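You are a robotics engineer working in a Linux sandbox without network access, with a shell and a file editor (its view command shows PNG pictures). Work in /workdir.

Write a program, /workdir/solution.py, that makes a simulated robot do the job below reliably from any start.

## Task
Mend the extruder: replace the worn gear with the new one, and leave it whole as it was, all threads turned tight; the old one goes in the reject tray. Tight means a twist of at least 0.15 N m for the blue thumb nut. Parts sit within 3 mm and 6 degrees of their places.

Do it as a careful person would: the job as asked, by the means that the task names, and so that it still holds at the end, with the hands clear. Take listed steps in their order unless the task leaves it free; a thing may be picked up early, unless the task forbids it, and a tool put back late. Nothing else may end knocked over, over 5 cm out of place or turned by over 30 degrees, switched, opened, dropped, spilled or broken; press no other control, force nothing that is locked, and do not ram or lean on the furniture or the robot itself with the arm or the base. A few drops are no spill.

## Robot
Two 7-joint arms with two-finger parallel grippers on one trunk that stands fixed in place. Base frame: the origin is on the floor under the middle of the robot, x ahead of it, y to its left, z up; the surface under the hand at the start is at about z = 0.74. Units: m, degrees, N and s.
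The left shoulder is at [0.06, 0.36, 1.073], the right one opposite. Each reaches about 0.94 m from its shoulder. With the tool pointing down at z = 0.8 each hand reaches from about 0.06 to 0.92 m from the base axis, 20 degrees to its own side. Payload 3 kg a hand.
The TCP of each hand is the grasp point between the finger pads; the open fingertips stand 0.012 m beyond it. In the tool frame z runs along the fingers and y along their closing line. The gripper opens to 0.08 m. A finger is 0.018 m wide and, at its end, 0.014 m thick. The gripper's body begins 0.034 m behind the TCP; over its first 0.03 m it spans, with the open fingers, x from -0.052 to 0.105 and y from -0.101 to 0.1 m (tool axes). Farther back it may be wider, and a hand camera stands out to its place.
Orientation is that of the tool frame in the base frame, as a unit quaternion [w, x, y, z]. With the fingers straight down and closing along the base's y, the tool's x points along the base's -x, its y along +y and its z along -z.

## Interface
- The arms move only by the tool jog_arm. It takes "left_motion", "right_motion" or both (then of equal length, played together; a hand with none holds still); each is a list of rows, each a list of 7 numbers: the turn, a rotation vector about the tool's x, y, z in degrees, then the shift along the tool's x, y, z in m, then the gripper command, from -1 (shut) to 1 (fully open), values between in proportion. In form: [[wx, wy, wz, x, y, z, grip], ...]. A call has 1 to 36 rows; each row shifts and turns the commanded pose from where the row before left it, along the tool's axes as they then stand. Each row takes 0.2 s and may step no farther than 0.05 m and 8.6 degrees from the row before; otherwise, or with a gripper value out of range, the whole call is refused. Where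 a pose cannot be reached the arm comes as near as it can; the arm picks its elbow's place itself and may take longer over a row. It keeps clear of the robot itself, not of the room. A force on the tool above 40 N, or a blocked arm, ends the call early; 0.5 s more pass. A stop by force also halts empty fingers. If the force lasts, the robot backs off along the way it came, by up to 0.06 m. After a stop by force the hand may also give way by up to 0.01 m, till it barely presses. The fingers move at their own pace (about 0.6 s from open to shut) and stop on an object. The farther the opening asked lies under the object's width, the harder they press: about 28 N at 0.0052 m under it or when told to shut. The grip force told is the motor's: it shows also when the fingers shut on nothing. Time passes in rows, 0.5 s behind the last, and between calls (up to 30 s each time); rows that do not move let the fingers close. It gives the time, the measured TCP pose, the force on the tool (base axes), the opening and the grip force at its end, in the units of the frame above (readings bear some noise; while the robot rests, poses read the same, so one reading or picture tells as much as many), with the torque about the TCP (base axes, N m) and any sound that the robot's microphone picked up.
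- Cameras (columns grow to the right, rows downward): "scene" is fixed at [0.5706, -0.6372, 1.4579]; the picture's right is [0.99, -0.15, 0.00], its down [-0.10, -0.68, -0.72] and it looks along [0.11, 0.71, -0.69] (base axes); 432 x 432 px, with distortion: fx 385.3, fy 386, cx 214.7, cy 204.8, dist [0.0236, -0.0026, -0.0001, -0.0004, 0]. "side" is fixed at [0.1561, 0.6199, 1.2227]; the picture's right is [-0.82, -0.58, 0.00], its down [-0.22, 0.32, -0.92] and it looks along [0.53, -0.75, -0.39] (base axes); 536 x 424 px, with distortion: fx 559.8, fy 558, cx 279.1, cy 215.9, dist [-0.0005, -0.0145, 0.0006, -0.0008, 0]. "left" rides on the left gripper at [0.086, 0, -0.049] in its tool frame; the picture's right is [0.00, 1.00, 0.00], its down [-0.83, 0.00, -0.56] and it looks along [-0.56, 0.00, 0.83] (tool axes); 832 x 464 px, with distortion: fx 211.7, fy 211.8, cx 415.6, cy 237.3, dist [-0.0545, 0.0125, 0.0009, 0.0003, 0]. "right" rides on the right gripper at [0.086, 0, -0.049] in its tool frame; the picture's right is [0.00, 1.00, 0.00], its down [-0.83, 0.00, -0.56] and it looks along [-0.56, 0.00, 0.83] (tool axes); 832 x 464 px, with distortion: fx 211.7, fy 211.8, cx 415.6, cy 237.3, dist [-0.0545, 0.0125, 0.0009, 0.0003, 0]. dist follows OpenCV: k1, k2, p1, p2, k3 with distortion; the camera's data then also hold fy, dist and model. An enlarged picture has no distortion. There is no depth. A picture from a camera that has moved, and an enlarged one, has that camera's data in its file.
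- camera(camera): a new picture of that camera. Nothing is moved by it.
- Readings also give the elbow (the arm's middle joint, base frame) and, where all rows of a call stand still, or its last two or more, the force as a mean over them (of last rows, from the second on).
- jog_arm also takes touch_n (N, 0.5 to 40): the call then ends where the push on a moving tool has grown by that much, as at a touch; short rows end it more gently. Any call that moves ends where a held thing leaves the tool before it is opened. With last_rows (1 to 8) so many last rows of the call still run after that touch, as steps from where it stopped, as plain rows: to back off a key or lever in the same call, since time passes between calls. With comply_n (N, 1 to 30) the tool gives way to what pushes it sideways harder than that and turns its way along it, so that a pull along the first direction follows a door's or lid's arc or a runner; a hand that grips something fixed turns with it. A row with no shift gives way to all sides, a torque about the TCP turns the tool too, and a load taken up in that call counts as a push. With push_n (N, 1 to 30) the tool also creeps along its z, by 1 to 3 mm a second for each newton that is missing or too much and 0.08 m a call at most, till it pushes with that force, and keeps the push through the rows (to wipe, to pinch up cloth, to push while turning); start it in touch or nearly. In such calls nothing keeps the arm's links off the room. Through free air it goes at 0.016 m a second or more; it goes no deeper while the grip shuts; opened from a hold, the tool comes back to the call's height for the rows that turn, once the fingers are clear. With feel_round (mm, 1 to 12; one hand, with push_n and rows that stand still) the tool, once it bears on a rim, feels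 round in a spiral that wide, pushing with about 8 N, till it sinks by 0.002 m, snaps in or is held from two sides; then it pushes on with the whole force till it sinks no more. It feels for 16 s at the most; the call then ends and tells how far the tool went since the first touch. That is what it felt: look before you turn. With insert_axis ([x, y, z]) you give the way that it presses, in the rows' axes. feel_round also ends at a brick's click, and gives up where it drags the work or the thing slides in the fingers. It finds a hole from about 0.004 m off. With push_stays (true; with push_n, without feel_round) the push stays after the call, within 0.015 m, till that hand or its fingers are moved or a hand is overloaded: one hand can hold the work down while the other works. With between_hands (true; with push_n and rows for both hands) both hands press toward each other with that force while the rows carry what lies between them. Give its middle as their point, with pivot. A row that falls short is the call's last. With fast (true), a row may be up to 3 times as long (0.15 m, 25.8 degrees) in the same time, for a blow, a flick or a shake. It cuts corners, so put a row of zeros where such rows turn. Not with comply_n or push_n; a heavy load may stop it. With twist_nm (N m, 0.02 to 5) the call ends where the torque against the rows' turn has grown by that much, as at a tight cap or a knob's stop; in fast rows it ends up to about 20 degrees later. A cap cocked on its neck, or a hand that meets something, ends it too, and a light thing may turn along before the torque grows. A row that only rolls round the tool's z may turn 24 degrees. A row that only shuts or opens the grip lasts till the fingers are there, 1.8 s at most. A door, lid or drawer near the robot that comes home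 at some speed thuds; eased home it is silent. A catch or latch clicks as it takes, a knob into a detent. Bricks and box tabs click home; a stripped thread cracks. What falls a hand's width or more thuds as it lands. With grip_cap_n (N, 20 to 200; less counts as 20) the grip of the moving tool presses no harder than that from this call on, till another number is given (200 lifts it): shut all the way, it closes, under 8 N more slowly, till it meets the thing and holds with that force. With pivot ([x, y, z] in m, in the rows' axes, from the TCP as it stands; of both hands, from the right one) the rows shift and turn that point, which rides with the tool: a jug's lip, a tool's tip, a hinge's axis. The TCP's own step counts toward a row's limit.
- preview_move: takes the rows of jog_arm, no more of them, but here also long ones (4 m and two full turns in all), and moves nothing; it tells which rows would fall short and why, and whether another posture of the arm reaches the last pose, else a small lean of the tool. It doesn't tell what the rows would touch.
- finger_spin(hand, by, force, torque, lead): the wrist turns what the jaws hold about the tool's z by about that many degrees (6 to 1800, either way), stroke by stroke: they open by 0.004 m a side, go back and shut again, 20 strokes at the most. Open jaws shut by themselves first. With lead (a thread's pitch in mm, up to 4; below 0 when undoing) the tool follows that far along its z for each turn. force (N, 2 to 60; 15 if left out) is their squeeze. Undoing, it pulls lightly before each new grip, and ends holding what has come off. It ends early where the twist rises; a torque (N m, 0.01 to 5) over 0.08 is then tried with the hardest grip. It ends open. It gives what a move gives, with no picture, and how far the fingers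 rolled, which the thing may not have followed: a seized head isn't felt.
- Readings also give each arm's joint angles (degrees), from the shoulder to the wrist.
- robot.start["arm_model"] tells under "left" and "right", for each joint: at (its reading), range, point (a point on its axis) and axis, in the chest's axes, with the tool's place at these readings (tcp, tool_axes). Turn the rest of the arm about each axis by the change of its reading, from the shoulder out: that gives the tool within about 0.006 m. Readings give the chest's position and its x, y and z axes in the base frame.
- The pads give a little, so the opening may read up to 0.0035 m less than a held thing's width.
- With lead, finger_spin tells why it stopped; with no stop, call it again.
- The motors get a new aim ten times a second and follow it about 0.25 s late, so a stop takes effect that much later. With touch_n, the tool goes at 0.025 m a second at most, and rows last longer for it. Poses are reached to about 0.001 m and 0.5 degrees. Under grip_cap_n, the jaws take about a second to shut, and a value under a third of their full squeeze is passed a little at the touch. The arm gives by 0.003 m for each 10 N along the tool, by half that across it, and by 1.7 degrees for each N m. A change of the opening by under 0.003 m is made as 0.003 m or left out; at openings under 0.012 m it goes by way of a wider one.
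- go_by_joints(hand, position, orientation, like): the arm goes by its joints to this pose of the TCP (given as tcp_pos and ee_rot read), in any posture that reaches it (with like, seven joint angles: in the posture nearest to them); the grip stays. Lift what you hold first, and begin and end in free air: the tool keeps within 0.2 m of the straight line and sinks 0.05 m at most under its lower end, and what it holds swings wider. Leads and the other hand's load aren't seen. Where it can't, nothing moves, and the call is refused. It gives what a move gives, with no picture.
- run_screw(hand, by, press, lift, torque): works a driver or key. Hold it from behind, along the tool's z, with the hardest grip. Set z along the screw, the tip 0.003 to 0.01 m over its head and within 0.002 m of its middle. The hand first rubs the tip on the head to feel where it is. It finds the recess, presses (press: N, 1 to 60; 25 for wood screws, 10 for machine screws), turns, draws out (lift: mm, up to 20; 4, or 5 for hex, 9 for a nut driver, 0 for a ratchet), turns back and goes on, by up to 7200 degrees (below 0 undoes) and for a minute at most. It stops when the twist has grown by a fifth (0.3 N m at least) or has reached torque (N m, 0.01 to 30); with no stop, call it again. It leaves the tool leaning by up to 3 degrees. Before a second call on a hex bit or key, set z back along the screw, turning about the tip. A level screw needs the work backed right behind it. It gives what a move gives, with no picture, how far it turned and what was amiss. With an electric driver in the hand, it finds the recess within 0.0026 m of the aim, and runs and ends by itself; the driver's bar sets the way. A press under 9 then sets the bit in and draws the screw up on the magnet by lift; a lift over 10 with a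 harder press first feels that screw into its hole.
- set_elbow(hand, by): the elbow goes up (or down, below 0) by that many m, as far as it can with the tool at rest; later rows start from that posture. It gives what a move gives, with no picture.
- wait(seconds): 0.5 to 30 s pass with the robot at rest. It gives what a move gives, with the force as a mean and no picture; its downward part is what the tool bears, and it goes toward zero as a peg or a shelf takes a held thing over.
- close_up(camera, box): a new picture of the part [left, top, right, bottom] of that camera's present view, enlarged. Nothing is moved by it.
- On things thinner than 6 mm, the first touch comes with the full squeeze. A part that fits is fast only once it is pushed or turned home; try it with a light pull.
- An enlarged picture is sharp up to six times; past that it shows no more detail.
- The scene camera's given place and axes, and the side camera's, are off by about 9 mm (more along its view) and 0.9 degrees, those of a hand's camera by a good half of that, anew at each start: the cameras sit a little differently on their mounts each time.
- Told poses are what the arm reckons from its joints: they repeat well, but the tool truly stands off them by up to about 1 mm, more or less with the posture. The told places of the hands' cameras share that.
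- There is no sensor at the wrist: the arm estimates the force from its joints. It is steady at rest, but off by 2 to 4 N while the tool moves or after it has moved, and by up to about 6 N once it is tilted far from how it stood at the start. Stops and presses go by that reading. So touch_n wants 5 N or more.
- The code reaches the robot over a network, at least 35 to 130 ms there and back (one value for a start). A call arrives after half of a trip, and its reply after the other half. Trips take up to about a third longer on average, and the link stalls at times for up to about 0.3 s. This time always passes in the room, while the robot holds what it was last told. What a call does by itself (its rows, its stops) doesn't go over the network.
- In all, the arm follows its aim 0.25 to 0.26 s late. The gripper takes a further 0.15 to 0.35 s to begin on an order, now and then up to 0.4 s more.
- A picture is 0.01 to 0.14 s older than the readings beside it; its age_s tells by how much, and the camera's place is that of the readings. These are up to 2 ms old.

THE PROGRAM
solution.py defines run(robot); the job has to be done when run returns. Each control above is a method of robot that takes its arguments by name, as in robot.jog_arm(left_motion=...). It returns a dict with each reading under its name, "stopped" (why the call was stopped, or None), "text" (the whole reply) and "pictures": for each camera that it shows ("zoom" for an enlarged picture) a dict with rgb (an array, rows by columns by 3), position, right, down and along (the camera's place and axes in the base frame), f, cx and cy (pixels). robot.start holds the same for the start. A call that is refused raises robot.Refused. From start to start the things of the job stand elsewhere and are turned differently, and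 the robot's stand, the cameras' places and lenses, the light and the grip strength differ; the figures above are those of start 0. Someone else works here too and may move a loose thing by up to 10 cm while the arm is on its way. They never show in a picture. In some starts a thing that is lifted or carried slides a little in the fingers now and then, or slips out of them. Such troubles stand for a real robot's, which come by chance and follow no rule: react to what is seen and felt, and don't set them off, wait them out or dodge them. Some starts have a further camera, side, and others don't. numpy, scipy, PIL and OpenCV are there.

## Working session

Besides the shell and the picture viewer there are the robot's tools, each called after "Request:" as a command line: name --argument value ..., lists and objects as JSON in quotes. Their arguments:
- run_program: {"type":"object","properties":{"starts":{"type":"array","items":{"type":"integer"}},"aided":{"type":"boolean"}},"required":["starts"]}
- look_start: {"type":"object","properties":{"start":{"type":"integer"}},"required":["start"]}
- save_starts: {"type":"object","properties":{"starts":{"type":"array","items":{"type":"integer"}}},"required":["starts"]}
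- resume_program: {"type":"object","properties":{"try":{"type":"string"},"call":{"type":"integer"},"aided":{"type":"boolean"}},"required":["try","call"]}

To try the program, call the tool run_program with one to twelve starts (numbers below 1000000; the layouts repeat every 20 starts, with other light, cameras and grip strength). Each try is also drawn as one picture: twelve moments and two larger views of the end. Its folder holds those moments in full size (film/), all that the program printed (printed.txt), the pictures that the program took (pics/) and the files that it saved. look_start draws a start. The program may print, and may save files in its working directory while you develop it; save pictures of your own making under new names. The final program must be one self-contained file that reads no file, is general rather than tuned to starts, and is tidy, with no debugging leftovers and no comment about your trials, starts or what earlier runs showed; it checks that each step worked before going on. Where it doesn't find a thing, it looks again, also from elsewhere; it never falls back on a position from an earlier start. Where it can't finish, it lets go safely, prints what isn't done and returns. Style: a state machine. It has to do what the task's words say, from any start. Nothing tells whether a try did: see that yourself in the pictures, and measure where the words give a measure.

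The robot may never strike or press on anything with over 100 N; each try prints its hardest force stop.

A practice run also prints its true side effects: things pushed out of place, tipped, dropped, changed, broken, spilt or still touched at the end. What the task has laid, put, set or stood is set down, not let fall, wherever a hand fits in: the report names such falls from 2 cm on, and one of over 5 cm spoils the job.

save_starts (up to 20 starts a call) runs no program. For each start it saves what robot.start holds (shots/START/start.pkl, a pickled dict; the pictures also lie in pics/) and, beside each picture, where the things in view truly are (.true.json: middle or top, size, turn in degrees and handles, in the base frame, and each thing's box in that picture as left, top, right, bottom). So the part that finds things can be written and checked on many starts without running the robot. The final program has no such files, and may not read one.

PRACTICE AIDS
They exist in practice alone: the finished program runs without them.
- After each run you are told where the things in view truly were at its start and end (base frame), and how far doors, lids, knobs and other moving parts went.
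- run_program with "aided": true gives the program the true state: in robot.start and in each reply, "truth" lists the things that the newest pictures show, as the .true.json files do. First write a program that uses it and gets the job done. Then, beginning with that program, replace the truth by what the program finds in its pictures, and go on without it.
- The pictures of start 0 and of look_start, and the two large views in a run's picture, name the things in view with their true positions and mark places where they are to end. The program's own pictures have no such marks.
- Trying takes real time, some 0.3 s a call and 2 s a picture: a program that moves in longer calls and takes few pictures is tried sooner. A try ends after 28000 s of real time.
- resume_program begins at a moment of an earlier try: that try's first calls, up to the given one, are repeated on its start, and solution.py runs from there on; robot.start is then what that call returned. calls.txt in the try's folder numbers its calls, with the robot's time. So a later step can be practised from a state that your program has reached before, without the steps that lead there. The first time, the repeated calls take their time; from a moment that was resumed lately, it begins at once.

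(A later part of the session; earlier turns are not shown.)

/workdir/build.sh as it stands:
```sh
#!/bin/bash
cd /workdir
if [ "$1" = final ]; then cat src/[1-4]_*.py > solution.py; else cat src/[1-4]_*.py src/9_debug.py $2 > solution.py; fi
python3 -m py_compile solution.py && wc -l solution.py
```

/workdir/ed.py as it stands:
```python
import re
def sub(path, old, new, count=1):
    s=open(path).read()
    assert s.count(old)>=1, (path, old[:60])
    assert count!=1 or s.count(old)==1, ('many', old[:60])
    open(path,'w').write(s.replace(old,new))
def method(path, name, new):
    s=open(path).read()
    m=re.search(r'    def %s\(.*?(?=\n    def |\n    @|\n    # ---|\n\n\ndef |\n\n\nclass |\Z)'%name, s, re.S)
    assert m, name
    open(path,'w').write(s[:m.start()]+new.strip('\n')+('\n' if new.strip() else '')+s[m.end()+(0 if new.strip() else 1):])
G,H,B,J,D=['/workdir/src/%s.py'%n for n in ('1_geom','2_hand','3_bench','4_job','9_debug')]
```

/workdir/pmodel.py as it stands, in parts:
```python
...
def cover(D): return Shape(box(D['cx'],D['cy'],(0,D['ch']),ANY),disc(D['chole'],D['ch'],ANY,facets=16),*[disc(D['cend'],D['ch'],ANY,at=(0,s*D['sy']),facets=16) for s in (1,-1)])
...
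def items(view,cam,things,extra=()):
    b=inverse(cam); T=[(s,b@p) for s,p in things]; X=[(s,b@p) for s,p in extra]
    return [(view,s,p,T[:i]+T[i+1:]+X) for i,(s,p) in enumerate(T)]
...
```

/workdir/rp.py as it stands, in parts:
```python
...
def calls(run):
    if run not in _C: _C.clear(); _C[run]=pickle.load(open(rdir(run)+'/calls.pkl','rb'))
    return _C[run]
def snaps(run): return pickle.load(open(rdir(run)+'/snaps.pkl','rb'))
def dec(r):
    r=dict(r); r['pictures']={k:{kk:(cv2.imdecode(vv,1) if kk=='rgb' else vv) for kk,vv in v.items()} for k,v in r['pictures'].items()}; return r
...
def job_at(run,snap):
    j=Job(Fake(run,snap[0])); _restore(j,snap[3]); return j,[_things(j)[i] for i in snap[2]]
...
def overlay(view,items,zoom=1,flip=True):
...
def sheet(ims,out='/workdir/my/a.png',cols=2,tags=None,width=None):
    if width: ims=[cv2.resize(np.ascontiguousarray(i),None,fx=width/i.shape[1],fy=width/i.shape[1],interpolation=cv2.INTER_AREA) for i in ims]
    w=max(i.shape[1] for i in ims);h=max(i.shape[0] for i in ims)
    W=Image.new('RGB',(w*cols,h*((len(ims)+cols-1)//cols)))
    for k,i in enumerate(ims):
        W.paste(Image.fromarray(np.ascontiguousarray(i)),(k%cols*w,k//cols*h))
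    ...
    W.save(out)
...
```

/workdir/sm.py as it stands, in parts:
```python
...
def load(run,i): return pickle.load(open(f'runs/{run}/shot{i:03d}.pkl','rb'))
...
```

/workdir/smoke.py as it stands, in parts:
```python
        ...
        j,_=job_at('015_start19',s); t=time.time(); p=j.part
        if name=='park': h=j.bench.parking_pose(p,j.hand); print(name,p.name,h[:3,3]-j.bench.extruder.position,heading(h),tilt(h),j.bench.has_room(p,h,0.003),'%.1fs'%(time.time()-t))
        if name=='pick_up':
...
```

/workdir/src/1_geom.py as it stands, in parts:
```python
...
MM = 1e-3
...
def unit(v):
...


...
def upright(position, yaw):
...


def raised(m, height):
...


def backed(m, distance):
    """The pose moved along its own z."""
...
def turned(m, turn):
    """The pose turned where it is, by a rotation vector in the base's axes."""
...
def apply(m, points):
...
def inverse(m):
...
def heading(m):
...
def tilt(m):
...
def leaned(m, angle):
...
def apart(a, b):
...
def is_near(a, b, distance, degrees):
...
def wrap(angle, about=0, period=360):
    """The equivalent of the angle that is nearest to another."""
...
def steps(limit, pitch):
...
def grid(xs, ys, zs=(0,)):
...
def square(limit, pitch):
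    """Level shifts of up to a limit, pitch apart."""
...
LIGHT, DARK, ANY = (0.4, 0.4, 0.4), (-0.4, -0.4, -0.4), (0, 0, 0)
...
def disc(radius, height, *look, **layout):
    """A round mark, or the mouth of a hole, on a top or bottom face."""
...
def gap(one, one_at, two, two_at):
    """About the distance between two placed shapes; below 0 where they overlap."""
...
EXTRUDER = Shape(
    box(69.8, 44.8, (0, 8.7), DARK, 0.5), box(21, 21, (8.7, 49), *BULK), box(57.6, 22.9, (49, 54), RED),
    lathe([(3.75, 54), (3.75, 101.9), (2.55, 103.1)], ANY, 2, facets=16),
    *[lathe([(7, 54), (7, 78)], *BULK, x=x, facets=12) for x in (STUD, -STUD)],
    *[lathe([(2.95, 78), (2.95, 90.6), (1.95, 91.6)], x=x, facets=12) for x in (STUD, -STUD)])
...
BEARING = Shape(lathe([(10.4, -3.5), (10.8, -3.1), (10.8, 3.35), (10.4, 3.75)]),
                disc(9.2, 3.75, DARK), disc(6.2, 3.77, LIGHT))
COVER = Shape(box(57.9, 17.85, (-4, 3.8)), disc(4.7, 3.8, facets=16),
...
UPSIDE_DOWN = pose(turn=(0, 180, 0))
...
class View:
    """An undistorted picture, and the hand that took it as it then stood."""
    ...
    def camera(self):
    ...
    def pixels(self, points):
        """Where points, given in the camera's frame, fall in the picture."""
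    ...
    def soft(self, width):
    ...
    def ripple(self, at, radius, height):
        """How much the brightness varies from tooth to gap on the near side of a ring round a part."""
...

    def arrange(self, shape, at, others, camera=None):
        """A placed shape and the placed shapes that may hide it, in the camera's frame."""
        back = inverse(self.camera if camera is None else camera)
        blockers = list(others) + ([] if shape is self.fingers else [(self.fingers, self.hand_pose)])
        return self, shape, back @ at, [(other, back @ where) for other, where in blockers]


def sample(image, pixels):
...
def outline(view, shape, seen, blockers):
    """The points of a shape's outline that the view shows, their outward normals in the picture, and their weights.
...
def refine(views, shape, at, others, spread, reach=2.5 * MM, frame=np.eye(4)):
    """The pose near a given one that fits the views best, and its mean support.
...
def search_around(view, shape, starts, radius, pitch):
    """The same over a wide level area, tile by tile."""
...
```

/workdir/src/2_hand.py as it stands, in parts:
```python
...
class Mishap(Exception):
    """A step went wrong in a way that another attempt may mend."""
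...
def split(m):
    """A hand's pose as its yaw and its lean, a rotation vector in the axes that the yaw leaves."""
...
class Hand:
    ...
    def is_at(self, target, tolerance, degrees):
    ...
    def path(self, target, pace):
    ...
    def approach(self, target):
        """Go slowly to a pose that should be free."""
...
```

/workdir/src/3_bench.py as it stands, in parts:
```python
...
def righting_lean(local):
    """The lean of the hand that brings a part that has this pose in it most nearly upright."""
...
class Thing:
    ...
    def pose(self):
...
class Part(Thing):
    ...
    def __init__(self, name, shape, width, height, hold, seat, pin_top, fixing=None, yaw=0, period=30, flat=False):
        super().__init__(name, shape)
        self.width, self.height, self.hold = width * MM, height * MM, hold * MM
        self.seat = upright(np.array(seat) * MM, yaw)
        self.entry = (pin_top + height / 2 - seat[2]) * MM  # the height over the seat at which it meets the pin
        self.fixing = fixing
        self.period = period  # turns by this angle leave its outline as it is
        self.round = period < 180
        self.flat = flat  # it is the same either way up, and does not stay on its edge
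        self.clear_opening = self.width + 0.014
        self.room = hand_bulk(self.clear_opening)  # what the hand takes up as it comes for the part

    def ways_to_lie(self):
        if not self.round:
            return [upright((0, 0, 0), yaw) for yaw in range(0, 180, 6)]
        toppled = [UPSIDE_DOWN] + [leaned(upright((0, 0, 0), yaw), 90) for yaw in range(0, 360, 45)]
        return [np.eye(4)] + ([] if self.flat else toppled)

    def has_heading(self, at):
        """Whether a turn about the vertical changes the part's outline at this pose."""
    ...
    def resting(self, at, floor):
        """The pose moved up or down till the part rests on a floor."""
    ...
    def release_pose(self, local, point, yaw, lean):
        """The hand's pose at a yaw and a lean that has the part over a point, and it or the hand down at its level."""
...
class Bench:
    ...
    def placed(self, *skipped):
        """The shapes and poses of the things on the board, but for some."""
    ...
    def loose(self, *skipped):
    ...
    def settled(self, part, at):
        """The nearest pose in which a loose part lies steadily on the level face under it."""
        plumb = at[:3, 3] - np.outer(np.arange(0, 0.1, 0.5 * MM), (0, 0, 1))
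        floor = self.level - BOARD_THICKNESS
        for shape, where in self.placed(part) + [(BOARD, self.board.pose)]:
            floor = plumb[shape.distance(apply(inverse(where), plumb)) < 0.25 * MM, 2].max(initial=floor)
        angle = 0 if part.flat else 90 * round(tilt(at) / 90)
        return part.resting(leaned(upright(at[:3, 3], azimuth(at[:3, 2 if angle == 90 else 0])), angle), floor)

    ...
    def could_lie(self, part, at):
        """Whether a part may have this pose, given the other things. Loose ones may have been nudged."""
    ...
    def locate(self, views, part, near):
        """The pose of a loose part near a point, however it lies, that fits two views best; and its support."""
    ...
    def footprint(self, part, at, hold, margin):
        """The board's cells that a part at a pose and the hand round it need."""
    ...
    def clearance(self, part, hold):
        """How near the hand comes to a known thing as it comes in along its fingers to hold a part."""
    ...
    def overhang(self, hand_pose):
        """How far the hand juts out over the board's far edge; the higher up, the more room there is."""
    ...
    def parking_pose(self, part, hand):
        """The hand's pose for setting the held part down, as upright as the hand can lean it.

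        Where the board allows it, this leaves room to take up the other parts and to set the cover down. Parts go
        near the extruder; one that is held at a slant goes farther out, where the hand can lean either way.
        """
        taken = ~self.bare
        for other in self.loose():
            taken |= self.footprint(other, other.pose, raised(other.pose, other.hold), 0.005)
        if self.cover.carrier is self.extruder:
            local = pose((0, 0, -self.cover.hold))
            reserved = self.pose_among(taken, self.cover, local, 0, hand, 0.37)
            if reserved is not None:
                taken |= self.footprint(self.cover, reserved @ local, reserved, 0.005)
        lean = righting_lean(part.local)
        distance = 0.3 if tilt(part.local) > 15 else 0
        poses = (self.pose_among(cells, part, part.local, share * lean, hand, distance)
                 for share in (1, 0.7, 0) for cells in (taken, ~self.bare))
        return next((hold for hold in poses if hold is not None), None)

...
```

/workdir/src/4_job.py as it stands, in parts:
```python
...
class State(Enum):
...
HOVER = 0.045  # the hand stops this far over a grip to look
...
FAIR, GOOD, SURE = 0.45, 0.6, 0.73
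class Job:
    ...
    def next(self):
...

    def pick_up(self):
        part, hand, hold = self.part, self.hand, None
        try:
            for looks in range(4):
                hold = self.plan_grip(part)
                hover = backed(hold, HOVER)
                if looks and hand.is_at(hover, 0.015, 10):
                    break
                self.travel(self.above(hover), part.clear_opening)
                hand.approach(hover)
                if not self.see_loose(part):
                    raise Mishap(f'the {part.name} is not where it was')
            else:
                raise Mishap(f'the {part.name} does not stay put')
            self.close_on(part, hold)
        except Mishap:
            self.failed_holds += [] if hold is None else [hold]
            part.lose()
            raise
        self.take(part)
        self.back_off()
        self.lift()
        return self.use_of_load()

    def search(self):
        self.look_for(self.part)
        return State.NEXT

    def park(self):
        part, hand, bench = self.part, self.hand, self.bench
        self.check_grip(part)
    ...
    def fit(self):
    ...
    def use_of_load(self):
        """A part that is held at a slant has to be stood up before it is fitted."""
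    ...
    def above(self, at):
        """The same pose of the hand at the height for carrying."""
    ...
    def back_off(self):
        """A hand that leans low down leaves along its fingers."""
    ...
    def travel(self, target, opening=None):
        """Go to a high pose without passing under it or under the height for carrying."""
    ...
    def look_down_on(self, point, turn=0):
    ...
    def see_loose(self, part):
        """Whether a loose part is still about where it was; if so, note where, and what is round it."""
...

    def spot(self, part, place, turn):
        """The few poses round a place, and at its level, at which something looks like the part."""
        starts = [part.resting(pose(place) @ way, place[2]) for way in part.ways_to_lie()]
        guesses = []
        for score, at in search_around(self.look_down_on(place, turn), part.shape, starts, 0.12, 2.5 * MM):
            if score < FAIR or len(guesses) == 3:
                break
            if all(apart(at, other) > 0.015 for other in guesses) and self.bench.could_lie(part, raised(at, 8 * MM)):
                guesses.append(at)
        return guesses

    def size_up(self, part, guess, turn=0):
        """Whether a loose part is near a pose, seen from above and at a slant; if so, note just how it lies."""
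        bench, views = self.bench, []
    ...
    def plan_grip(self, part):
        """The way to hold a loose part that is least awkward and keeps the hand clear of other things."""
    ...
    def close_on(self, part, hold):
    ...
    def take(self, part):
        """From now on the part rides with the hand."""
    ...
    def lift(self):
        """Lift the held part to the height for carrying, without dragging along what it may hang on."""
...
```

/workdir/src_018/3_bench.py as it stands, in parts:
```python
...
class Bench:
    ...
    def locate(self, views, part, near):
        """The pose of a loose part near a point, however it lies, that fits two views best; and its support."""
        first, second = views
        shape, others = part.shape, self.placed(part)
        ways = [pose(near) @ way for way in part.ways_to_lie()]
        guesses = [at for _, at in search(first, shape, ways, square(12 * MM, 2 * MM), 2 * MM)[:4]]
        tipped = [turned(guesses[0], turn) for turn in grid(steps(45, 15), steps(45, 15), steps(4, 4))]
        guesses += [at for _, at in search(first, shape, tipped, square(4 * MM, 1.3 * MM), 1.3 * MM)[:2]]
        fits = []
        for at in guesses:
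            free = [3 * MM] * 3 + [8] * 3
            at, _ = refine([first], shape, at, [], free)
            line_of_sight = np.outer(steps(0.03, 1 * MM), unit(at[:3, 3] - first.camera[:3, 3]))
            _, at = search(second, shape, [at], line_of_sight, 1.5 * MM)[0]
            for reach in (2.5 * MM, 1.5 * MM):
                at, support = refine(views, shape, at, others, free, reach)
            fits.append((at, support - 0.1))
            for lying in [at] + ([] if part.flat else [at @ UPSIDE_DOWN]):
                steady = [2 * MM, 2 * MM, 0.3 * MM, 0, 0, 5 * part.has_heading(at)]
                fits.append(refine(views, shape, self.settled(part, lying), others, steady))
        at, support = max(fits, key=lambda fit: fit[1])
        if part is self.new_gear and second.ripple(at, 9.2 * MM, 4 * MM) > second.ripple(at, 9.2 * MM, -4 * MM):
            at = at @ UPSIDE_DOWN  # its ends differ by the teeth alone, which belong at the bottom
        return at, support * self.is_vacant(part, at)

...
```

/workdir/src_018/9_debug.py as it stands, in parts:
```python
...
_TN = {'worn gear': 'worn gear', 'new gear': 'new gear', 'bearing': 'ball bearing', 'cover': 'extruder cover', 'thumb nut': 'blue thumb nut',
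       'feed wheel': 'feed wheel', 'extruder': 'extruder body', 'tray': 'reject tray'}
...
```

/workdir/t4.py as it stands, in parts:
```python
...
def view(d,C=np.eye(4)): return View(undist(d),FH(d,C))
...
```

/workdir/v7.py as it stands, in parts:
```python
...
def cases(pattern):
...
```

```bash
cd /workdir; cat > v9.py <<'EOF'
# replay chosen size_up calls: v9.py run from to [only true]
from v7 import *
run,a,b=sys.argv[1],int(sys.argv[2]),int(sys.argv[3]); ims=[];tags=[]
for r,n,j,part,V,g,t in cases(run):
    if not a<=n<=b or (len(sys.argv)>4 and not t): continue
    at,s=j.bench.locate(V,part,g)
    print(run,n,part.name,'s %.2f tilt %.0f'%(s,tilt(at)),(at[:3,3]-j.bench.extruder.position)*1e3,'guess',np.round((g-j.bench.extruder.position)*1e3),t and (t['tilt'],(at[:3,3]-t['centre'])*1e3))
    for v in V:
        im=overlay(v,[(part.shape,at,j.bench.placed(part))],1,False); c=v.pixels(apply(inverse(v.camera),np.array(t['centre']) if t else at[:3,3])).astype(int)
        h=int(0.03*v.f/np.linalg.norm(v.camera[:3,3]-at[:3,3])*(1 if part.round else 2.2)); im=np.pad(im,((h,h),(h,h),(0,0)))
        ims.append(cv2.resize(im[c[1]:c[1]+2*h,c[0]:c[0]+2*h][::-1,::-1],(240,240))); tags.append(f'{run[9:]} {n}')
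pickle.dump((ims,tags),open(f'/tmp/v9_{run}.pkl','wb'))
EOF
(python3 v9.py 020_start3 396 402; python3 v9.py 020_start10 715 724; python3 v9.py 020_start13 490 498) & python3 v9.py 020_start9 710 1000 t; wait; python3 v9.py 020_start10 275 300 t; python3 - <<'EOF'
from rp import *
I=[];T=[]
for r in ('3','13','9','10'):
    i,t=pickle.load(open(f'/tmp/v9_020_start{r}.pkl','rb')); I+=i[-6:] if r!='9' else i[-8:];T+=t[-6:] if r!='9' else t[-8:]
sheet(I[:20],cols=4,tags=T)
EOF
```

```text
020_start3 398 bearing s 0.65 tilt 0 [-77.17 187.84   3.72] guess [-75. 192.   3.] None
020_start9 736 feed wheel s 0.12 tilt 90 [ 2.78 32.92 23.71] guess [-1. 37.  7.] (28, array([  2.22,  13.71, -73.19]))
020_start9 756 feed wheel s 0.00 tilt 0 [-17.34  -4.16   7.  ] guess [-5.  6.  7.] (28, array([-17.91, -23.36, -89.9 ]))
020_start9 901 feed wheel s 0.10 tilt 0 [-25.88  34.95  15.89] guess [-15.  25.   7.] (28, array([-26.47,  15.68, -81.17]))
020_start9 915 feed wheel s 0.12 tilt 90 [-22.61  38.8   23.85] guess [-17.  26.   7.] (28, array([-23.2 ,  19.53, -73.22]))
020_start9 967 feed wheel s 0.00 tilt 0 [-17.63  -4.11   7.  ] guess [-6.  6.  7.] (28, array([-18.08, -23.61, -89.99]))
020_start10 716 bearing s 0.21 tilt 61 [-23.83  78.84  31.42] guess [-20.  82.   3.] None
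020_start10 720 bearing s 0.00 tilt 0 [ -0.61 -20.12   3.5 ] guess [-13. -14.   3.] None
020_start13 494 cover s 0.77 tilt 0 [ 172.78 -189.4    -3.91] guess [ 165. -168.    4.] None
020_start10 279 bearing s 0.50 tilt 52 [ -2.97 232.75  18.38] guess [ -4. 231.   3.] (90, array([-2.31, 11.02,  7.72]))Traceback (most recent call last):
  File "/workdir/v9.py", line 11, in <module>
    ims.append(cv2.resize(im[c[1]:c[1]+2*h,c[0]:c[0]+2*h][::-1,::-1],(240,240))); tags.append(f'{run[9:]} {n}')
               ~~~~~~~~~~^^^^^^^^^^^^^^^^^^^^^^^^^^^^^^^^^^^^^^^^^^^^^^^^^^^^^^
cv2.error: OpenCV(4.12.0) /io/opencv/modules/imgproc/src/resize.cpp:4208: error: (-215:Assertion failed) !ssize.empty() in function 'resize'
```

View /workdir/my/a.png

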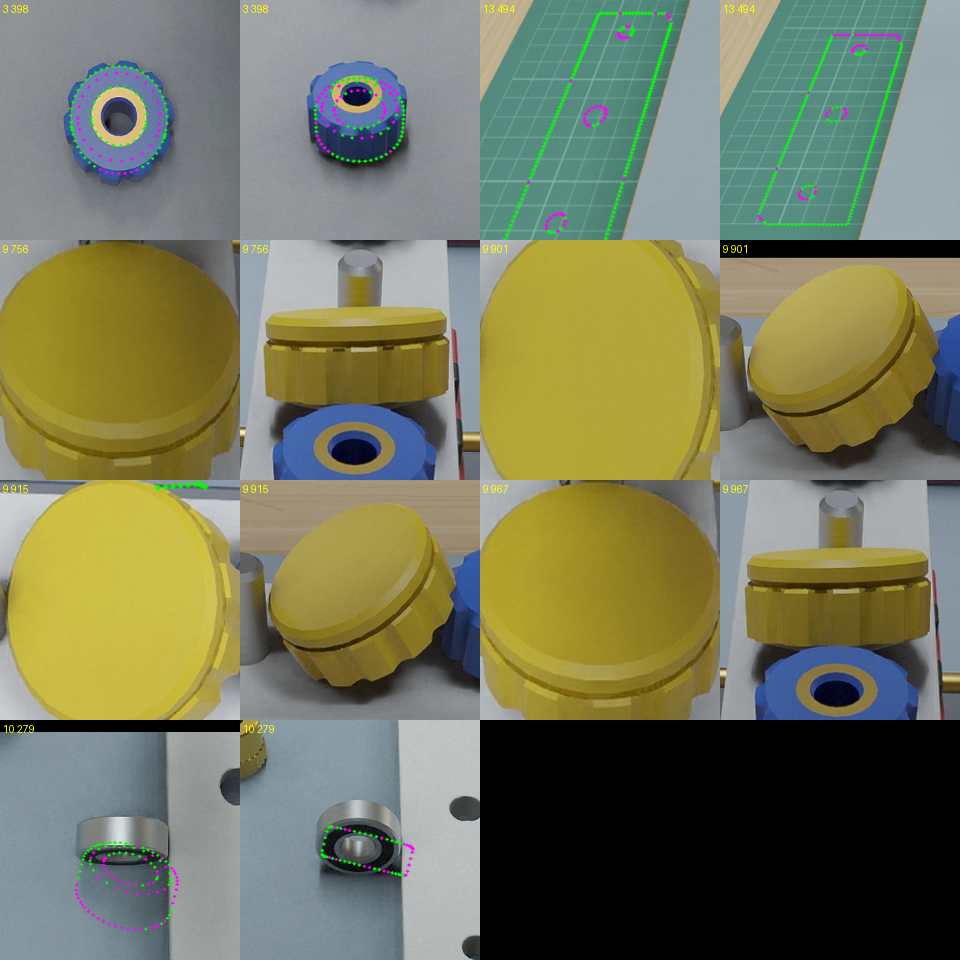

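```bash
cd /workdir; cat > /tmp/e5.py <<'EOF'
from ed import *
sub(G,'''                disc(9.2, 3.75, DARK), disc(6.2, 3.77, LIGHT))''','''                disc(9.2, 3.75, DARK), disc(6.2, 3.77, LIGHT), disc(9.2, -3.5, DARK), disc(6.2, -3.52, LIGHT))''')
sub(G,'''    def arrange(self, shape, at, others, camera=None):''','''    def saturation(self, shape, at):
        """How far from grey the picture mostly is inside a placed shape."""
        colours = sample(self.soft(1.0), self.pixels(apply(inverse(self.camera) @ at, 0.75 * shape.points))[None])[0]
        return np.median(np.ptp(colours, axis=1) / (colours.max(axis=1) + 30))

    def arrange(self, shape, at, others, camera=None):''')
sub(B,'''        self.flat = flat  # it is the same either way up, and does not stay on its edge
''','''        self.flat = flat  # it is the same either way up
''')
sub(B,'''        toppled = [UPSIDE_DOWN] + [leaned(upright((0, 0, 0), yaw), 90) for yaw in range(0, 360, 45)]
        return [np.eye(4)] + ([] if self.flat else toppled)
''','''        ways = [np.eye(4)] + [leaned(upright((0, 0, 0), yaw), 90) for yaw in range(0, 180, 45)]
        return ways + ([] if self.flat else [way @ UPSIDE_DOWN for way in ways])
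''')
sub(B,'''        angle = 0 if part.flat else 90 * round(tilt(at) / 90)
''','''        angle = 90 * round(tilt(at) / 90) % (180 if part.flat else 360) * part.round
''')
method(B,'locate','''
    def guess_poses(self, views, part, near):
        """Rough poses of a loose part near a point that fit two views: lying steadily, and tipped from there."""
        first, second = views

        def sighted(starts, limit, pitch):
            found = []
            for score, at in search(first, part.shape, starts, square(limit, pitch), pitch):
                line_of_sight = np.outer(steps(0.03, 1 * MM), unit(at[:3, 3] - first.camera[:3, 3]))
                more, at = search(second, part.shape, [at], line_of_sight, 2 * MM)[0]
                found.append((score + more, at))
            return [at for _, at in sorted(found, key=lambda item: -item[0])]

        guesses = sighted([pose(near) @ way for way in part.ways_to_lie()], 12 * MM, 2 * MM)[:6]
        turns = grid(steps(45, 15), steps(45, 15), steps(4, 4) if not part.round else (0,))
        return guesses + sighted([turned(at, turn) for at in guesses[:3] for turn in turns], 5 * MM, 1.25 * MM)[:4]

    def locate(self, views, part, near):
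        """The pose of a loose part near a point, however it lies, that fits two views best; and its support."""
        first, second = views
        shape, others = part.shape, self.placed(part)
        poses = []
        for at in self.guess_poses(views, part, near):
            for reach in (3.5 * MM, 2.5 * MM, 1.5 * MM):
                at, _ = refine(views, shape, at, others, [3 * MM] * 3 + [8] * 3, reach)
            level = [2 * MM, 2 * MM, 0.3 * MM, 0, 0, 5 * part.has_heading(at)]
            poses += [(at, 0.1)] + [(refine(views, shape, self.settled(part, lying), others, level)[0], 0)
                                    for lying in [at] + ([] if part.flat else [at @ UPSIDE_DOWN])]
        fits = []
        for at, doubt in poses:
            if self.could_lie(part, at):
                doubt += 0.1 * (part is self.wheel and tilt(at) < 45)  # a bare top fits the other face as well
                each = [refine([view], shape, at, others, [0.5 * MM] * 2 + [0] * 4, 1.5 * MM)[1] for view in views]
                fits.append((at, np.mean(each) - doubt))
        at, support = max(fits, key=lambda fit: fit[1], default=(pose(near), 0))
        teeth_up = part is self.new_gear and second.ripple(at, 9.2 * MM, 4 * MM) > second.ripple(at, 9.2 * MM, -4 * MM)
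        if teeth_up or part.flat and tilt(at) > 90:
            at = at @ UPSIDE_DOWN
        return at, support
''')
EOF
python3 /tmp/e5.py; ./build.sh; cat > v10.py <<'EOF'
# locator + colour on all cases
from v7 import *
import sys
for pat in sys.argv[2:]:
  R=[]; k=0
  for run,n,j,part,V,g,t in cases(pat):
    k+=1
    if not t and k%3 and (run,n) not in (('020_start3',398),('020_start13',494)): continue
    if t and np.linalg.norm(np.array(t['centre'])-g)>0.04 and n!=915: continue
    if t and n==915: g=np.array(t['centre'])+[0.002,0.002,-0.004]
    at,s=j.bench.locate(V,part,g); sat=[v.saturation(part.shape,at) for v in V]
    tt=t and (min(t['tilt'],180-t['tilt']) if part.flat else t['tilt'])
    print(run,n,part.name.replace(' ','_'),'T' if t else 'F','%.2f'%s,tt,'%.0f'%tilt(at),'%.1f'%(np.linalg.norm(at[:3,3]-t['centre'])*1e3 if t else 0),'%.2f %.2f'%tuple(sat),file=open(sys.argv[1],'a'))
EOF
rm -f /tmp/r[12].txt; timeout 560 python3 v10.py /tmp/r1.txt '020_start[2-9]' '017_start[2-9]' & timeout 560 python3 v10.py /tmp/r2.txt '020_start1*' '017_start1[357]'; wait; cat > s10.py <<'EOF'
import numpy as np,sys
R=[l.split() for f in sys.argv[1:] for l in open(f)]
T=[r for r in R if r[3]=='T']; F=[r for r in R if r[3]=='F']
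print(len(T),len(F))
for r in T:
    if float(r[4])<0.68 or abs(float(r[5])-float(r[6]))>7 or float(r[7])>2.5: print(*r)
for r in F:
    if float(r[4])>0.55: print(*r)
for n in sorted({r[2] for r in T}):
    s=np.array([[float(x) for x in r[8:10]] for r in T if r[2]==n and float(r[4])>0.6]); print(n,len(s),s.min(0),s.max(0))
EOF
python3 s10.py /tmp/r1.txt /tmp/r2.txt
```

```text
1834 solution.py
185 223
020_start10 455 bearing T 0.54 90 90 7.7 0.19 0.15
020_start10 626 bearing T 0.57 90 90 7.3 0.11 0.17
020_start10 1258 bearing T 0.56 90 89 18.5 0.14 0.17
020_start13 360 cover T 0.44 90 0 31.2 0.13 0.13
017_start13 289 bearing T 0.67 38 90 1.7 0.04 0.03
020_start3 333 bearing F 0.59 None 90 0.0 0.31 0.32
020_start3 398 bearing F 0.60 None 90 0.0 0.35 0.47
020_start3 490 bearing F 0.57 None 54 0.0 0.05 0.08
020_start3 550 bearing F 0.60 None 90 0.0 0.30 0.31
020_start3 768 bearing F 0.75 None 90 0.0 0.17 0.12
020_start3 826 bearing F 0.64 None 0 0.0 0.35 0.45
020_start1 451 thumb_nut F 0.58 None 90 0.0 0.07 0.06
020_start10 433 bearing F 0.69 None 90 0.0 0.44 0.37
020_start10 447 bearing F 0.69 None 87 0.0 0.36 0.36
020_start10 553 bearing F 0.59 None 90 0.0 0.11 0.07
020_start10 567 bearing F 0.61 None 87 0.0 0.10 0.07
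020_start10 666 bearing F 0.61 None 90 0.0 0.15 0.16
020_start10 830 bearing F 0.57 None 74 0.0 0.10 0.05
020_start10 862 bearing F 0.69 None 90 0.0 0.42 0.40
020_start10 878 bearing F 0.82 None 90 0.0 0.33 0.35
020_start10 913 bearing F 0.65 None 90 0.0 0.23 0.56
020_start10 955 bearing F 0.56 None 90 0.0 0.27 0.39
020_start10 1043 bearing F 0.60 None 90 0.0 0.09 0.02
020_start10 1178 bearing F 0.64 None 86 0.0 0.07 0.43
020_start10 1252 bearing F 0.65 None 79 0.0 0.07 0.45
020_start10 1282 bearing F 0.56 None 90 0.0 0.15 0.16
020_start13 494 cover F 0.76 None 0 0.0 0.36 0.37
020_start13 502 cover F 0.77 None 0 0.0 0.37 0.37
020_start13 538 cover F 0.77 None 0 0.0 0.37 0.37
020_start13 575 cover F 0.77 None 0 0.0 0.36 0.37
020_start15 213 thumb_nut F 0.56 None 90 0.0 0.40 0.25
bearing 46 [0.03 0.03] [0.11 0.08]
cover 24 [0.02 0.02] [0.06 0.05]
feed_wheel 40 [0.39 0.48] [0.68 0.65]
new_gear 19 [0.18 0.42] [0.51 0.52]
thumb_nut 34 [0.29 0.4 ] [0.62 0.56]
worn_gear 18 [0.35 0.31] [0.42 0.52]
```

```bash
cd /workdir; cat > /tmp/e6.py <<'EOF'
from ed import *
sub(B,'''        fits = []
        for at, doubt in poses:
            if self.could_lie(part, at):
                doubt += 0.1 * (part is self.wheel and tilt(at) < 45)  # a bare top fits the other face as well
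                each = [refine([view], shape, at, others, [0.5 * MM] * 2 + [0] * 4, 1.5 * MM)[1] for view in views]
                fits.append((at, np.mean(each) - doubt))
''','''        fits = [(at, self.evidence(views, part, at) - doubt) for at, doubt in poses]
''')
sub(B,'''        at, support = max(fits, key=lambda fit: fit[1], default=(pose(near), 0))
''','''        at, support = max(fits, key=lambda fit: fit[1])
''')
sub(B,'''    def locate(self, views, part, near):''','''    def evidence(self, views, part, at):
        """The support for a loose part's pose in views whose places are a little off. A bare outline counts less."""
        shape, others = part.shape, self.placed(part)
        if not self.could_lie(part, at) or part.grey and max(view.saturation(shape, at) for view in views) > 0.16:
            return 0
        marked = any(shape.marks[outline(*view.arrange(shape, at, others))[0]].any() for view in views)
        each = [refine([view], shape, at, others, [0.5 * MM] * 2 + [0] * 4, 1.5 * MM)[1] for view in views]
        return np.mean(each) - (0 if marked else 0.1)

    def locate(self, views, part, near):''')
sub(B,'''        self.flat = flat  # it is the same either way up
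''','''        self.flat = flat  # it is the same either way up
        self.grey = not np.ptp(shape.tints, axis=1).any()
''')
sub(B,'''        first, second = views
        shape, others = part.shape, self.placed(part)
        poses = []''','''        shape, others = part.shape, self.placed(part)
        poses = []''')
sub(B,'''        teeth_up = part is self.new_gear and second.ripple(at, 9.2 * MM, 4 * MM) > second.ripple(at, 9.2 * MM, -4 * MM)
        if teeth_up or part.flat and tilt(at) > 90:
''','''        upper, lower = (views[1].ripple(at, 9.2 * MM, height) for height in (4 * MM, -4 * MM))
        teeth_up = part is self.new_gear and upper > lower  # its ends differ by the teeth alone, which belong below
        if teeth_up or part.flat and tilt(at) > 90:
''')
EOF
python3 /tmp/e6.py; ./build.sh; cat > v11.py <<'EOF'
from v7 import *
W=[a.split(':') for a in sys.argv[1:]]; ims=[];tags=[]
for run in dict.fromkeys(w[0] for w in W):
  for r,n,j,part,V,g,t in cases(run):
    if [run,str(n)] not in W: continue
    at,s=j.bench.locate(V,part,g)
    print(run,n,part.name,'s %.2f tilt %.0f'%(s,tilt(at)),(at[:3,3]-j.bench.extruder.position)*1e3,'guess',np.round((g-j.bench.extruder.position)*1e3),t and (t['tilt'],(at[:3,3]-t['centre'])*1e3,(g-t['centre'])*1e3))
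    for v in V:
        im=overlay(v,[(part.shape,at,j.bench.placed(part))],1,False); c=v.pixels(apply(inverse(v.camera),at[:3,3])).astype(int)
        h=int(0.03*v.f/np.linalg.norm(v.camera[:3,3]-at[:3,3])*(1 if part.round else 2.2)); im=np.pad(im,((h,h),(h,h),(0,0)))
        ims.append(cv2.resize(im[c[1]:c[1]+2*h,c[0]:c[0]+2*h][::-1,::-1],(220,220))); tags.append(f'{run[9:]} {n}')
sheet(ims,cols=4,tags=tags)
EOF
python3 v11.py 020_start3:768 020_start10:455 020_start10:626 020_start10:279 020_start10:567 017_start13:289
```

```text
1839 solution.py
020_start3 768 bearing s 0.00 tilt 90 [-210.19  -46.9     2.87] guess [-211.  -37.    3.] None
020_start10 279 bearing s 0.99 tilt 90 [ -0.45 221.83  11.13] guess [ -4. 231.   3.] (90, array([0.21, 0.1 , 0.47]), array([-3.3 ,  9.3 , -7.16]))
020_start10 455 bearing s 0.40 tilt 90 [-10.92 227.59   2.91] guess [ -3. 221.   3.] (90, array([-10.26,   5.86,  -7.75]), array([-2.4 , -0.44, -7.16]))
020_start10 567 bearing s 0.51 tilt 87 [-30.16  66.48  -7.87] guess [-38.  64.   3.] None
020_start10 626 bearing s 0.45 tilt 90 [ -6.45 220.18  10.57] guess [ -2. 230.   3.] (90, array([-5.78, -1.55, -0.09]), array([-1.29,  7.8 , -7.16]))
017_start13 289 bearing s 0.67 tilt 90 [21.6  75.49 10.44] guess [17. 72.  3.] (142, array([-0.5 , -0.25,  1.62]), array([-4.8 , -4.1 , -5.33]))
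```

View /workdir/my/a.png

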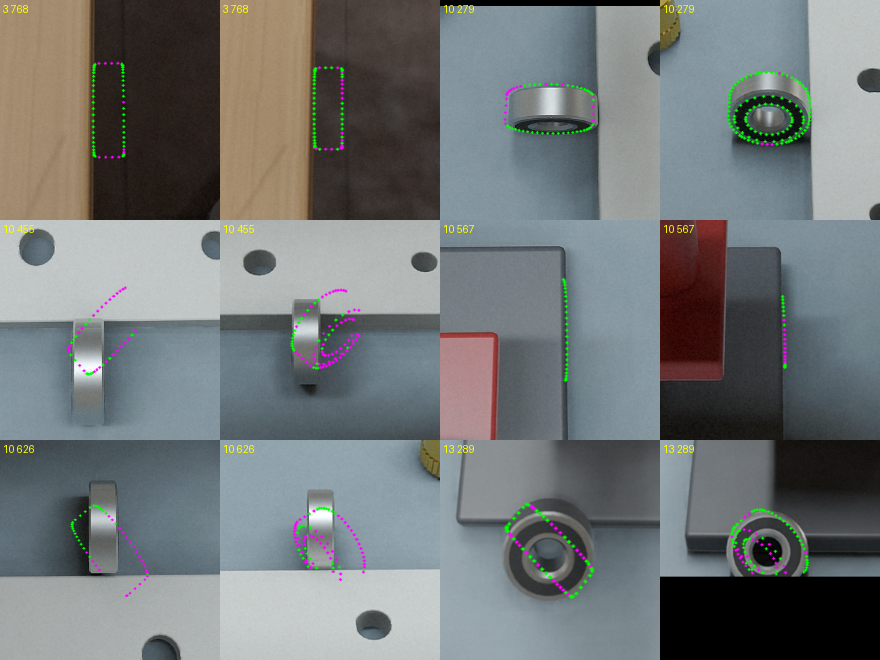

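```bash
cd /workdir; python3 - <<'EOF'
from ed import *
sub(B,"for at in guesses[:3] for turn in turns], 5 * MM, 1.25 * MM)[:4]","for at in guesses for turn in turns], 5 * MM, 1.25 * MM)[:5]")
EOF
./build.sh; python3 v11.py 017_start13:289 020_start9:915; cat > v12.py <<'EOF'
# rank of the true part among the coarse guesses, over recorded overview pictures of searches
from rp import *
from rp import _TN
import rp; rp.adjust=rp._adjust
for d in sorted(sum((glob.glob('runs/'+p) for p in sys.argv[1:]),[])):
    run=os.path.basename(d); L=calls(run); S=snaps(run)
    T={int(l.split()[0][1:]):l.split() for l in open(d+'/log.txt') if l[0]=='#'}
    seen={}
    for n,w in T.items():
        if not w[1].endswith('spot/look_down_on/look') or n>=len(L): continue
        s=[x for x in S if x[0]<n][-1]; j,_=job_at(run,s)
        part=j.part if j.bench.new_gear.known or j.moves[0][0] is not j.bench.wheel or s[1] not in('survey','find_tray','size_up') or n>30 else j.bench.new_gear
        k=max(m for m in range(n) if 'left_tcp_pos' in L[m][2]); j.hand.reading=L[k][2]
        v=View(dec(L[n][2])['pictures']['zoom'],j.hand)
        place=apply(j.hand.pose,[-0.02,0,0])
        C=[t for t in L[n][2].get('truth',[]) if t['name']==_TN[part.name] and not any(o.known and o is not part and np.linalg.norm(o.position-t['centre'])<0.004 for o in j.bench.parts) and (abs(np.array(t['centre'])-place)[:2]<0.11).all() and t['centre'][2]<0.775]
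        if not C or seen.get(tuple(C[0]['centre']),0)>=2: continue
        t=C[0]; seen[tuple(t['centre'])]=seen.get(tuple(t['centre']),0)+1; place[2]=j.bench.level
        j.look_down_on=lambda *a:v
        G=j.spot(part,place,0)
        r=[i for i,g in enumerate(G) if np.linalg.norm((g[:3,3]-t['centre'])[:2])<0.012]
        print(run[1:],n,part.name,t['tilt'],'rank',r[0] if r else 'MISS','of',len(G),flush=True)
EOF
timeout 540 python3 v12.py '020_start[2-9]' '017_start[1-9]' > /tmp/r1.txt & timeout 540 python3 v12.py '020_start1*' '017_start1?' > /tmp/r2.txt; wait; cat /tmp/r[12].txt | grep -c "rank 0"; cat /tmp/r[12].txt | grep -v "rank 0"
```

```text
1839 solution.py
017_start13 289 bearing s 0.67 tilt 90 [21.6  75.49 10.44] guess [17. 72.  3.] (142, array([-0.5 , -0.25,  1.62]), array([-4.8 , -4.1 , -5.33]))
020_start9 915 feed wheel s 0.01 tilt 90 [-23.92  37.36  21.05] guess [-17.  26.   7.] (28, array([-24.51,  18.08, -76.01]), array([-17.35,   6.48, -90.06]))
95
17_start3 203 bearing 155 rank MISS of 3
17_start3 211 bearing 155 rank MISS of 3
17_start9 312 bearing 180 rank 2 of 3
17_start9 535 thumb nut 90 rank 1 of 2
20_start3 191 bearing 53 rank MISS of 3
20_start3 193 bearing 53 rank MISS of 3
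20_start3 398 bearing 90 rank MISS of 3
20_start3 410 bearing 90 rank 2 of 3
20_start9 288 bearing 180 rank MISS of 3
20_start9 468 thumb nut 90 rank 1 of 2
17_start10 220 thumb nut 90 rank 1 of 3
17_start11 359 thumb nut 0 rank 1 of 2
17_start13 210 bearing 142 rank MISS of 3
17_start15 194 thumb nut 39 rank 1 of 3
17_start15 208 thumb nut 39 rank 1 of 3
17_start18 414 thumb nut 0 rank 1 of 2
17_start18 422 thumb nut 0 rank 1 of 2
20_start10 279 bearing 90 rank 1 of 3
20_start10 293 bearing 90 rank MISS of 3
20_start11 344 thumb nut 0 rank 1 of 2
20_start13 202 bearing 0 rank 1 of 3
20_start13 342 cover 90 rank MISS of 2
20_start13 352 cover 90 rank MISS of 3
```

```bash
cd /workdir; grep "start9 915" /tmp/r*.txt; cat > /tmp/e7.py <<'EOF'
from ed import *
method(B,'ways_to_lie','''
    def ways_to_lie(self, on_edge=True):
        if not self.round:
            return [upright((0, 0, 0), yaw) for yaw in range(0, 180, 6)]
        ways = [np.eye(4)] + [leaned(upright((0, 0, 0), yaw), 90) for yaw in range(0, 180, 45) if on_edge]
        return ways + ([] if self.flat else [way @ UPSIDE_DOWN for way in ways])

    def is_off_colour(self, view, at):
        """Whether a view is too colourful at a pose for a part that is grey."""
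        return not np.ptp(self.shape.tints, axis=1).any() and view.saturation(self.shape, at) > 0.16
''')
sub(B,'''        self.grey = not np.ptp(shape.tints, axis=1).any()
''','')
sub(B,'''part.grey and max(view.saturation(shape, at) for view in views) > 0.16:''','''any(part.is_off_colour(view, at) for view in views):''')
method(J,'spot','''
    def spot(self, part, place, turn):
        """The few poses round a place, and at its level, at which something looks like the part."""
        view, guesses = self.look_down_on(place, turn), []
        starts = [part.resting(pose(place) @ way, place[2]) for way in part.ways_to_lie(on_edge=not part.flat)]
        for score, at in search_around(view, part.shape, starts, 0.12, 2.5 * MM):
            if score < FAIR or len(guesses) == 3:
                break
            if all(apart(at, other) > 0.015 for other in guesses) and not part.is_off_colour(view, at) \\
                    and self.bench.could_lie(part, raised(at, 8 * MM)):
                guesses.append(at)
        return guesses
''')
# ---- tipping at other yaws
method(B,'parking_pose','''
    def parking_pose(self, part, hand, failed=()):
        """The hand's pose for setting the held part down, as upright as the hand can lean it.

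        Where the board allows it, this leaves room to take up the other parts and to set the cover down. Parts go
        near the extruder; one that is held at a slant goes farther out, and the leaning wrist may swing aside.
        """
        taken = ~self.bare
        for other in self.loose():
            taken |= self.footprint(other, other.pose, raised(other.pose, other.hold), 0.005)
        usual = wrap(heading(self.board.pose), hand.home_yaw, 180)
        if self.cover.carrier is self.extruder:
            local = pose((0, 0, -self.cover.hold))
            reserved = next(self.poses_among(taken, self.cover, local, usual, 0, hand, 0.37), None)
            if reserved is not None:
                taken |= self.footprint(self.cover, reserved @ local, reserved, 0.005)
        turns, distance = ((0, -30, -60), 0.27) if part.round and tilt(part.local) > 15 else ((0,), 0)
        for share, cells, turn in product((1, 0.7, 0), (taken, ~self.bare), turns):
            yaw, lean = usual + heading(part.seat) + turn, share * righting_lean(part.local)
            for hold in self.poses_among(cells, part, part.local, yaw, lean, hand, distance):
                if not any(is_near(hold, other, 0.06, 10) for other in failed):
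                    return hold
        return None
''')
method(B,'pose_among','''
    def poses_among(self, taken, part, local, yaw, lean, hand, distance):
        """Poses for setting a part down clear of the taken cells, best so far to the hand's side of the extruder."""
        middle = part.release_pose(local, self.board.position, yaw, lean)
        needed = self.footprint(part, middle @ local, middle, 0.007).astype(np.float32)
        rim = min(taken.shape) // 2
        crowded = cv2.filter2D(np.pad(taken, rim, constant_values=True).astype(np.float32), -1, needed)
        spots = apply(self.board.pose, self.cells[::3, ::3][crowded[rim:-rim:3, rim:-rim:3] < 0.5])
        x, y, _ = (spots - self.extruder.position).T
        cramped = np.maximum(0, 0.44 - np.linalg.norm((spots - hand.shoulder)[:, :2], axis=1))
        for i in np.argsort(abs(abs(y) - distance) + 0.2 * abs(x) + cramped):
            hold = pose(spots[i] - self.board.position) @ middle
            if y[i] * np.sign(hand.shoulder[1]) > 0.125 and self.overhang(hold) < 0.02 \\
                    and gap(part.room, hold, EXTRUDER, self.extruder.pose) > 0.01 and self.clearance(part, hold) > 0.01:
                yield hold
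''')
EOF
python3 /tmp/e7.py; ./build.sh; timeout 300 python3 v12.py '020_start[39]' '017_start[39]' '020_start13' '017_start13'| grep "bearing\|cover" & python3 smoke.py | sed -n '/releases/,$p' | head -20; wait
```

```text
1844 solution.py
--- releases
feed wheel 136 (array([-0.06,  0.15,  0.02]), -33, 'fall -0') 0.3s
feed wheel -156 (array([-0.09,  0.29,  0.02]), 46, 'fall -0') 0.9s
feed wheel 46 (array([-0.09,  0.16,  0.01]), -33, 'fall 2') 0.4s
feed wheel -66 (array([-0.09,  0.3 ,  0.01]), 46, 'fall 2') 0.9s
feed wheel 102 (array([-0.06,  0.15,  0.02]), -33, 'fall -0') 0.3s
feed wheel 20 (array([-0.09,  0.27,  0.01]), -20, 'fall 3') 0.4s
thumb nut 136 (array([-0.1 ,  0.16,  0.02]), -33, 'fall -0') 0.4s
thumb nut -156 (array([-0.1 ,  0.34,  0.02]), 46, 'fall -0') 2.5s
thumb nut 46 (array([-0.1 ,  0.16,  0.01]), -33, 'fall 2') 0.8s
thumb nut -66 (array([-0.1 ,  0.34,  0.01]), 46, 'fall 2') 3.4s
thumb nut 102 (array([-0.1 ,  0.16,  0.02]), -33, 'fall -0') 0.8s
thumb nut 20 (array([-0.07,  0.27,  0.01]), -20, 'fall 3') 0.4s
thumb nut 136 (array([-0.1 ,  0.16,  0.02]), -33, 'fall -0') 0.6s
thumb nut -156 (array([-0.07,  0.34,  0.02]), 46, 'fall -0') 2.3s
thumb nut 46 (array([-0.1 ,  0.16,  0.01]), -33, 'fall 2') 0.8s
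thumb nut -66 (array([-0.07,  0.34,  0.01]), 46, 'fall 2') 2.1s
thumb nut 102 (array([-0.1 ,  0.16,  0.02]), -33, 'fall -0') 0.5s
thumb nut 20 (array([-0.06,  0.27,  0.01]), -20, 'fall 3') 0.5s
cover 20 (array([0.05, 0.21, 0.01]), -20, 'fall 6') 0.4s
17_start13 196 bearing 142 rank 0 of 3
17_start13 210 bearing 142 rank 0 of 1
17_start3 203 bearing 155 rank MISS of 0
17_start3 211 bearing 155 rank 0 of 1
17_start9 255 cover 14 rank 0 of 3
17_start9 269 cover 14 rank 0 of 3
17_start9 312 bearing 180 rank 0 of 1
20_start13 202 bearing 0 rank 0 of 3
20_start13 321 cover 27 rank 0 of 3
20_start13 342 cover 90 rank MISS of 2
20_start13 352 cover 90 rank MISS of 3
20_start3 191 bearing 53 rank MISS of 0
20_start3 193 bearing 53 rank MISS of 3
20_start3 398 bearing 90 rank 0 of 3
20_start3 410 bearing 90 rank 0 of 2
20_start9 245 cover 0 rank 0 of 3
20_start9 288 bearing 180 rank 0 of 1
```

```bash
cd /workdir; cat > /tmp/e8.py <<'EOF'
from ed import *
sub(B,'''        near the extruder; one that is held at a slant goes farther out, and the leaning wrist may swing aside.
''','''        near the extruder; one that is held at a slant goes farther out, with the wrist swung towards the robot.
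''')
sub(B,'''        turns, distance = ((0, -30, -60), 0.27) if part.round and tilt(part.local) > 15 else ((0,), 0)
        for share, cells, turn in product((1, 0.7, 0), (taken, ~self.bare), turns):
            yaw, lean = usual + heading(part.seat) + turn, share * righting_lean(part.local)
            for hold in self.poses_among(cells, part, part.local, yaw, lean, hand, distance):
''','''        lean, turns, distance = righting_lean(part.local), [heading(part.seat)], 0
        if part.round and abs(lean) > 15:
            turns, distance = np.sign(lean * usual) * np.array([30, 0, 60]), 0.27
        for share, cells, turn in product((1, 0.7, 0), (taken, ~self.bare), turns):
            for hold in self.poses_among(cells, part, part.local, usual + turn, share * lean, hand, distance):
''')
sub(B,'''abs(abs(y) - distance) + 0.2 * abs(x) + cramped''','''abs(abs(y) - distance) + (1 if lean else 0.2) * abs(x) + cramped''')
sub(B,'''(1 if lean else 0.2)''','''(1 if abs(lean) > 15 else 0.2)''')
method(J,'pick_up','''
    def pick_up(self):
        part, hand = self.part, self.hand
        hold = self.plan_grip(part)
        other = self.hindrance(part, hold)
        if other:
            print(f'PICK_UP: the {other.name} is in the way and is moved first')
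            self.moves.insert(0, (other, State.PARK))
            self.moved_aside.append(other)
            return State.NEXT
        with self.trying(part):
            for looks in range(4):
                if hold is None:
                    raise Mishap(f'the {part.name} lies where the hand does not fit')
                self.tried, hover = hold, backed(hold, HOVER)
                if looks and hand.is_at(hover, 0.015, 10):
                    break
                self.travel(self.above(hover), part.clear_opening)
                hand.approach(hover)
                if not self.see_loose(part):
                    raise Mishap(f'the {part.name} is not where it was')
                hold = self.plan_grip(part)
            else:
                raise Mishap(f'the {part.name} does not stay put')
            self.close_on(part, hold)
        self.take(part)
        self.back_off()
        self.lift()
        return self.use_of_load()
''')
EOF
echo
```

```text
(no output)
```

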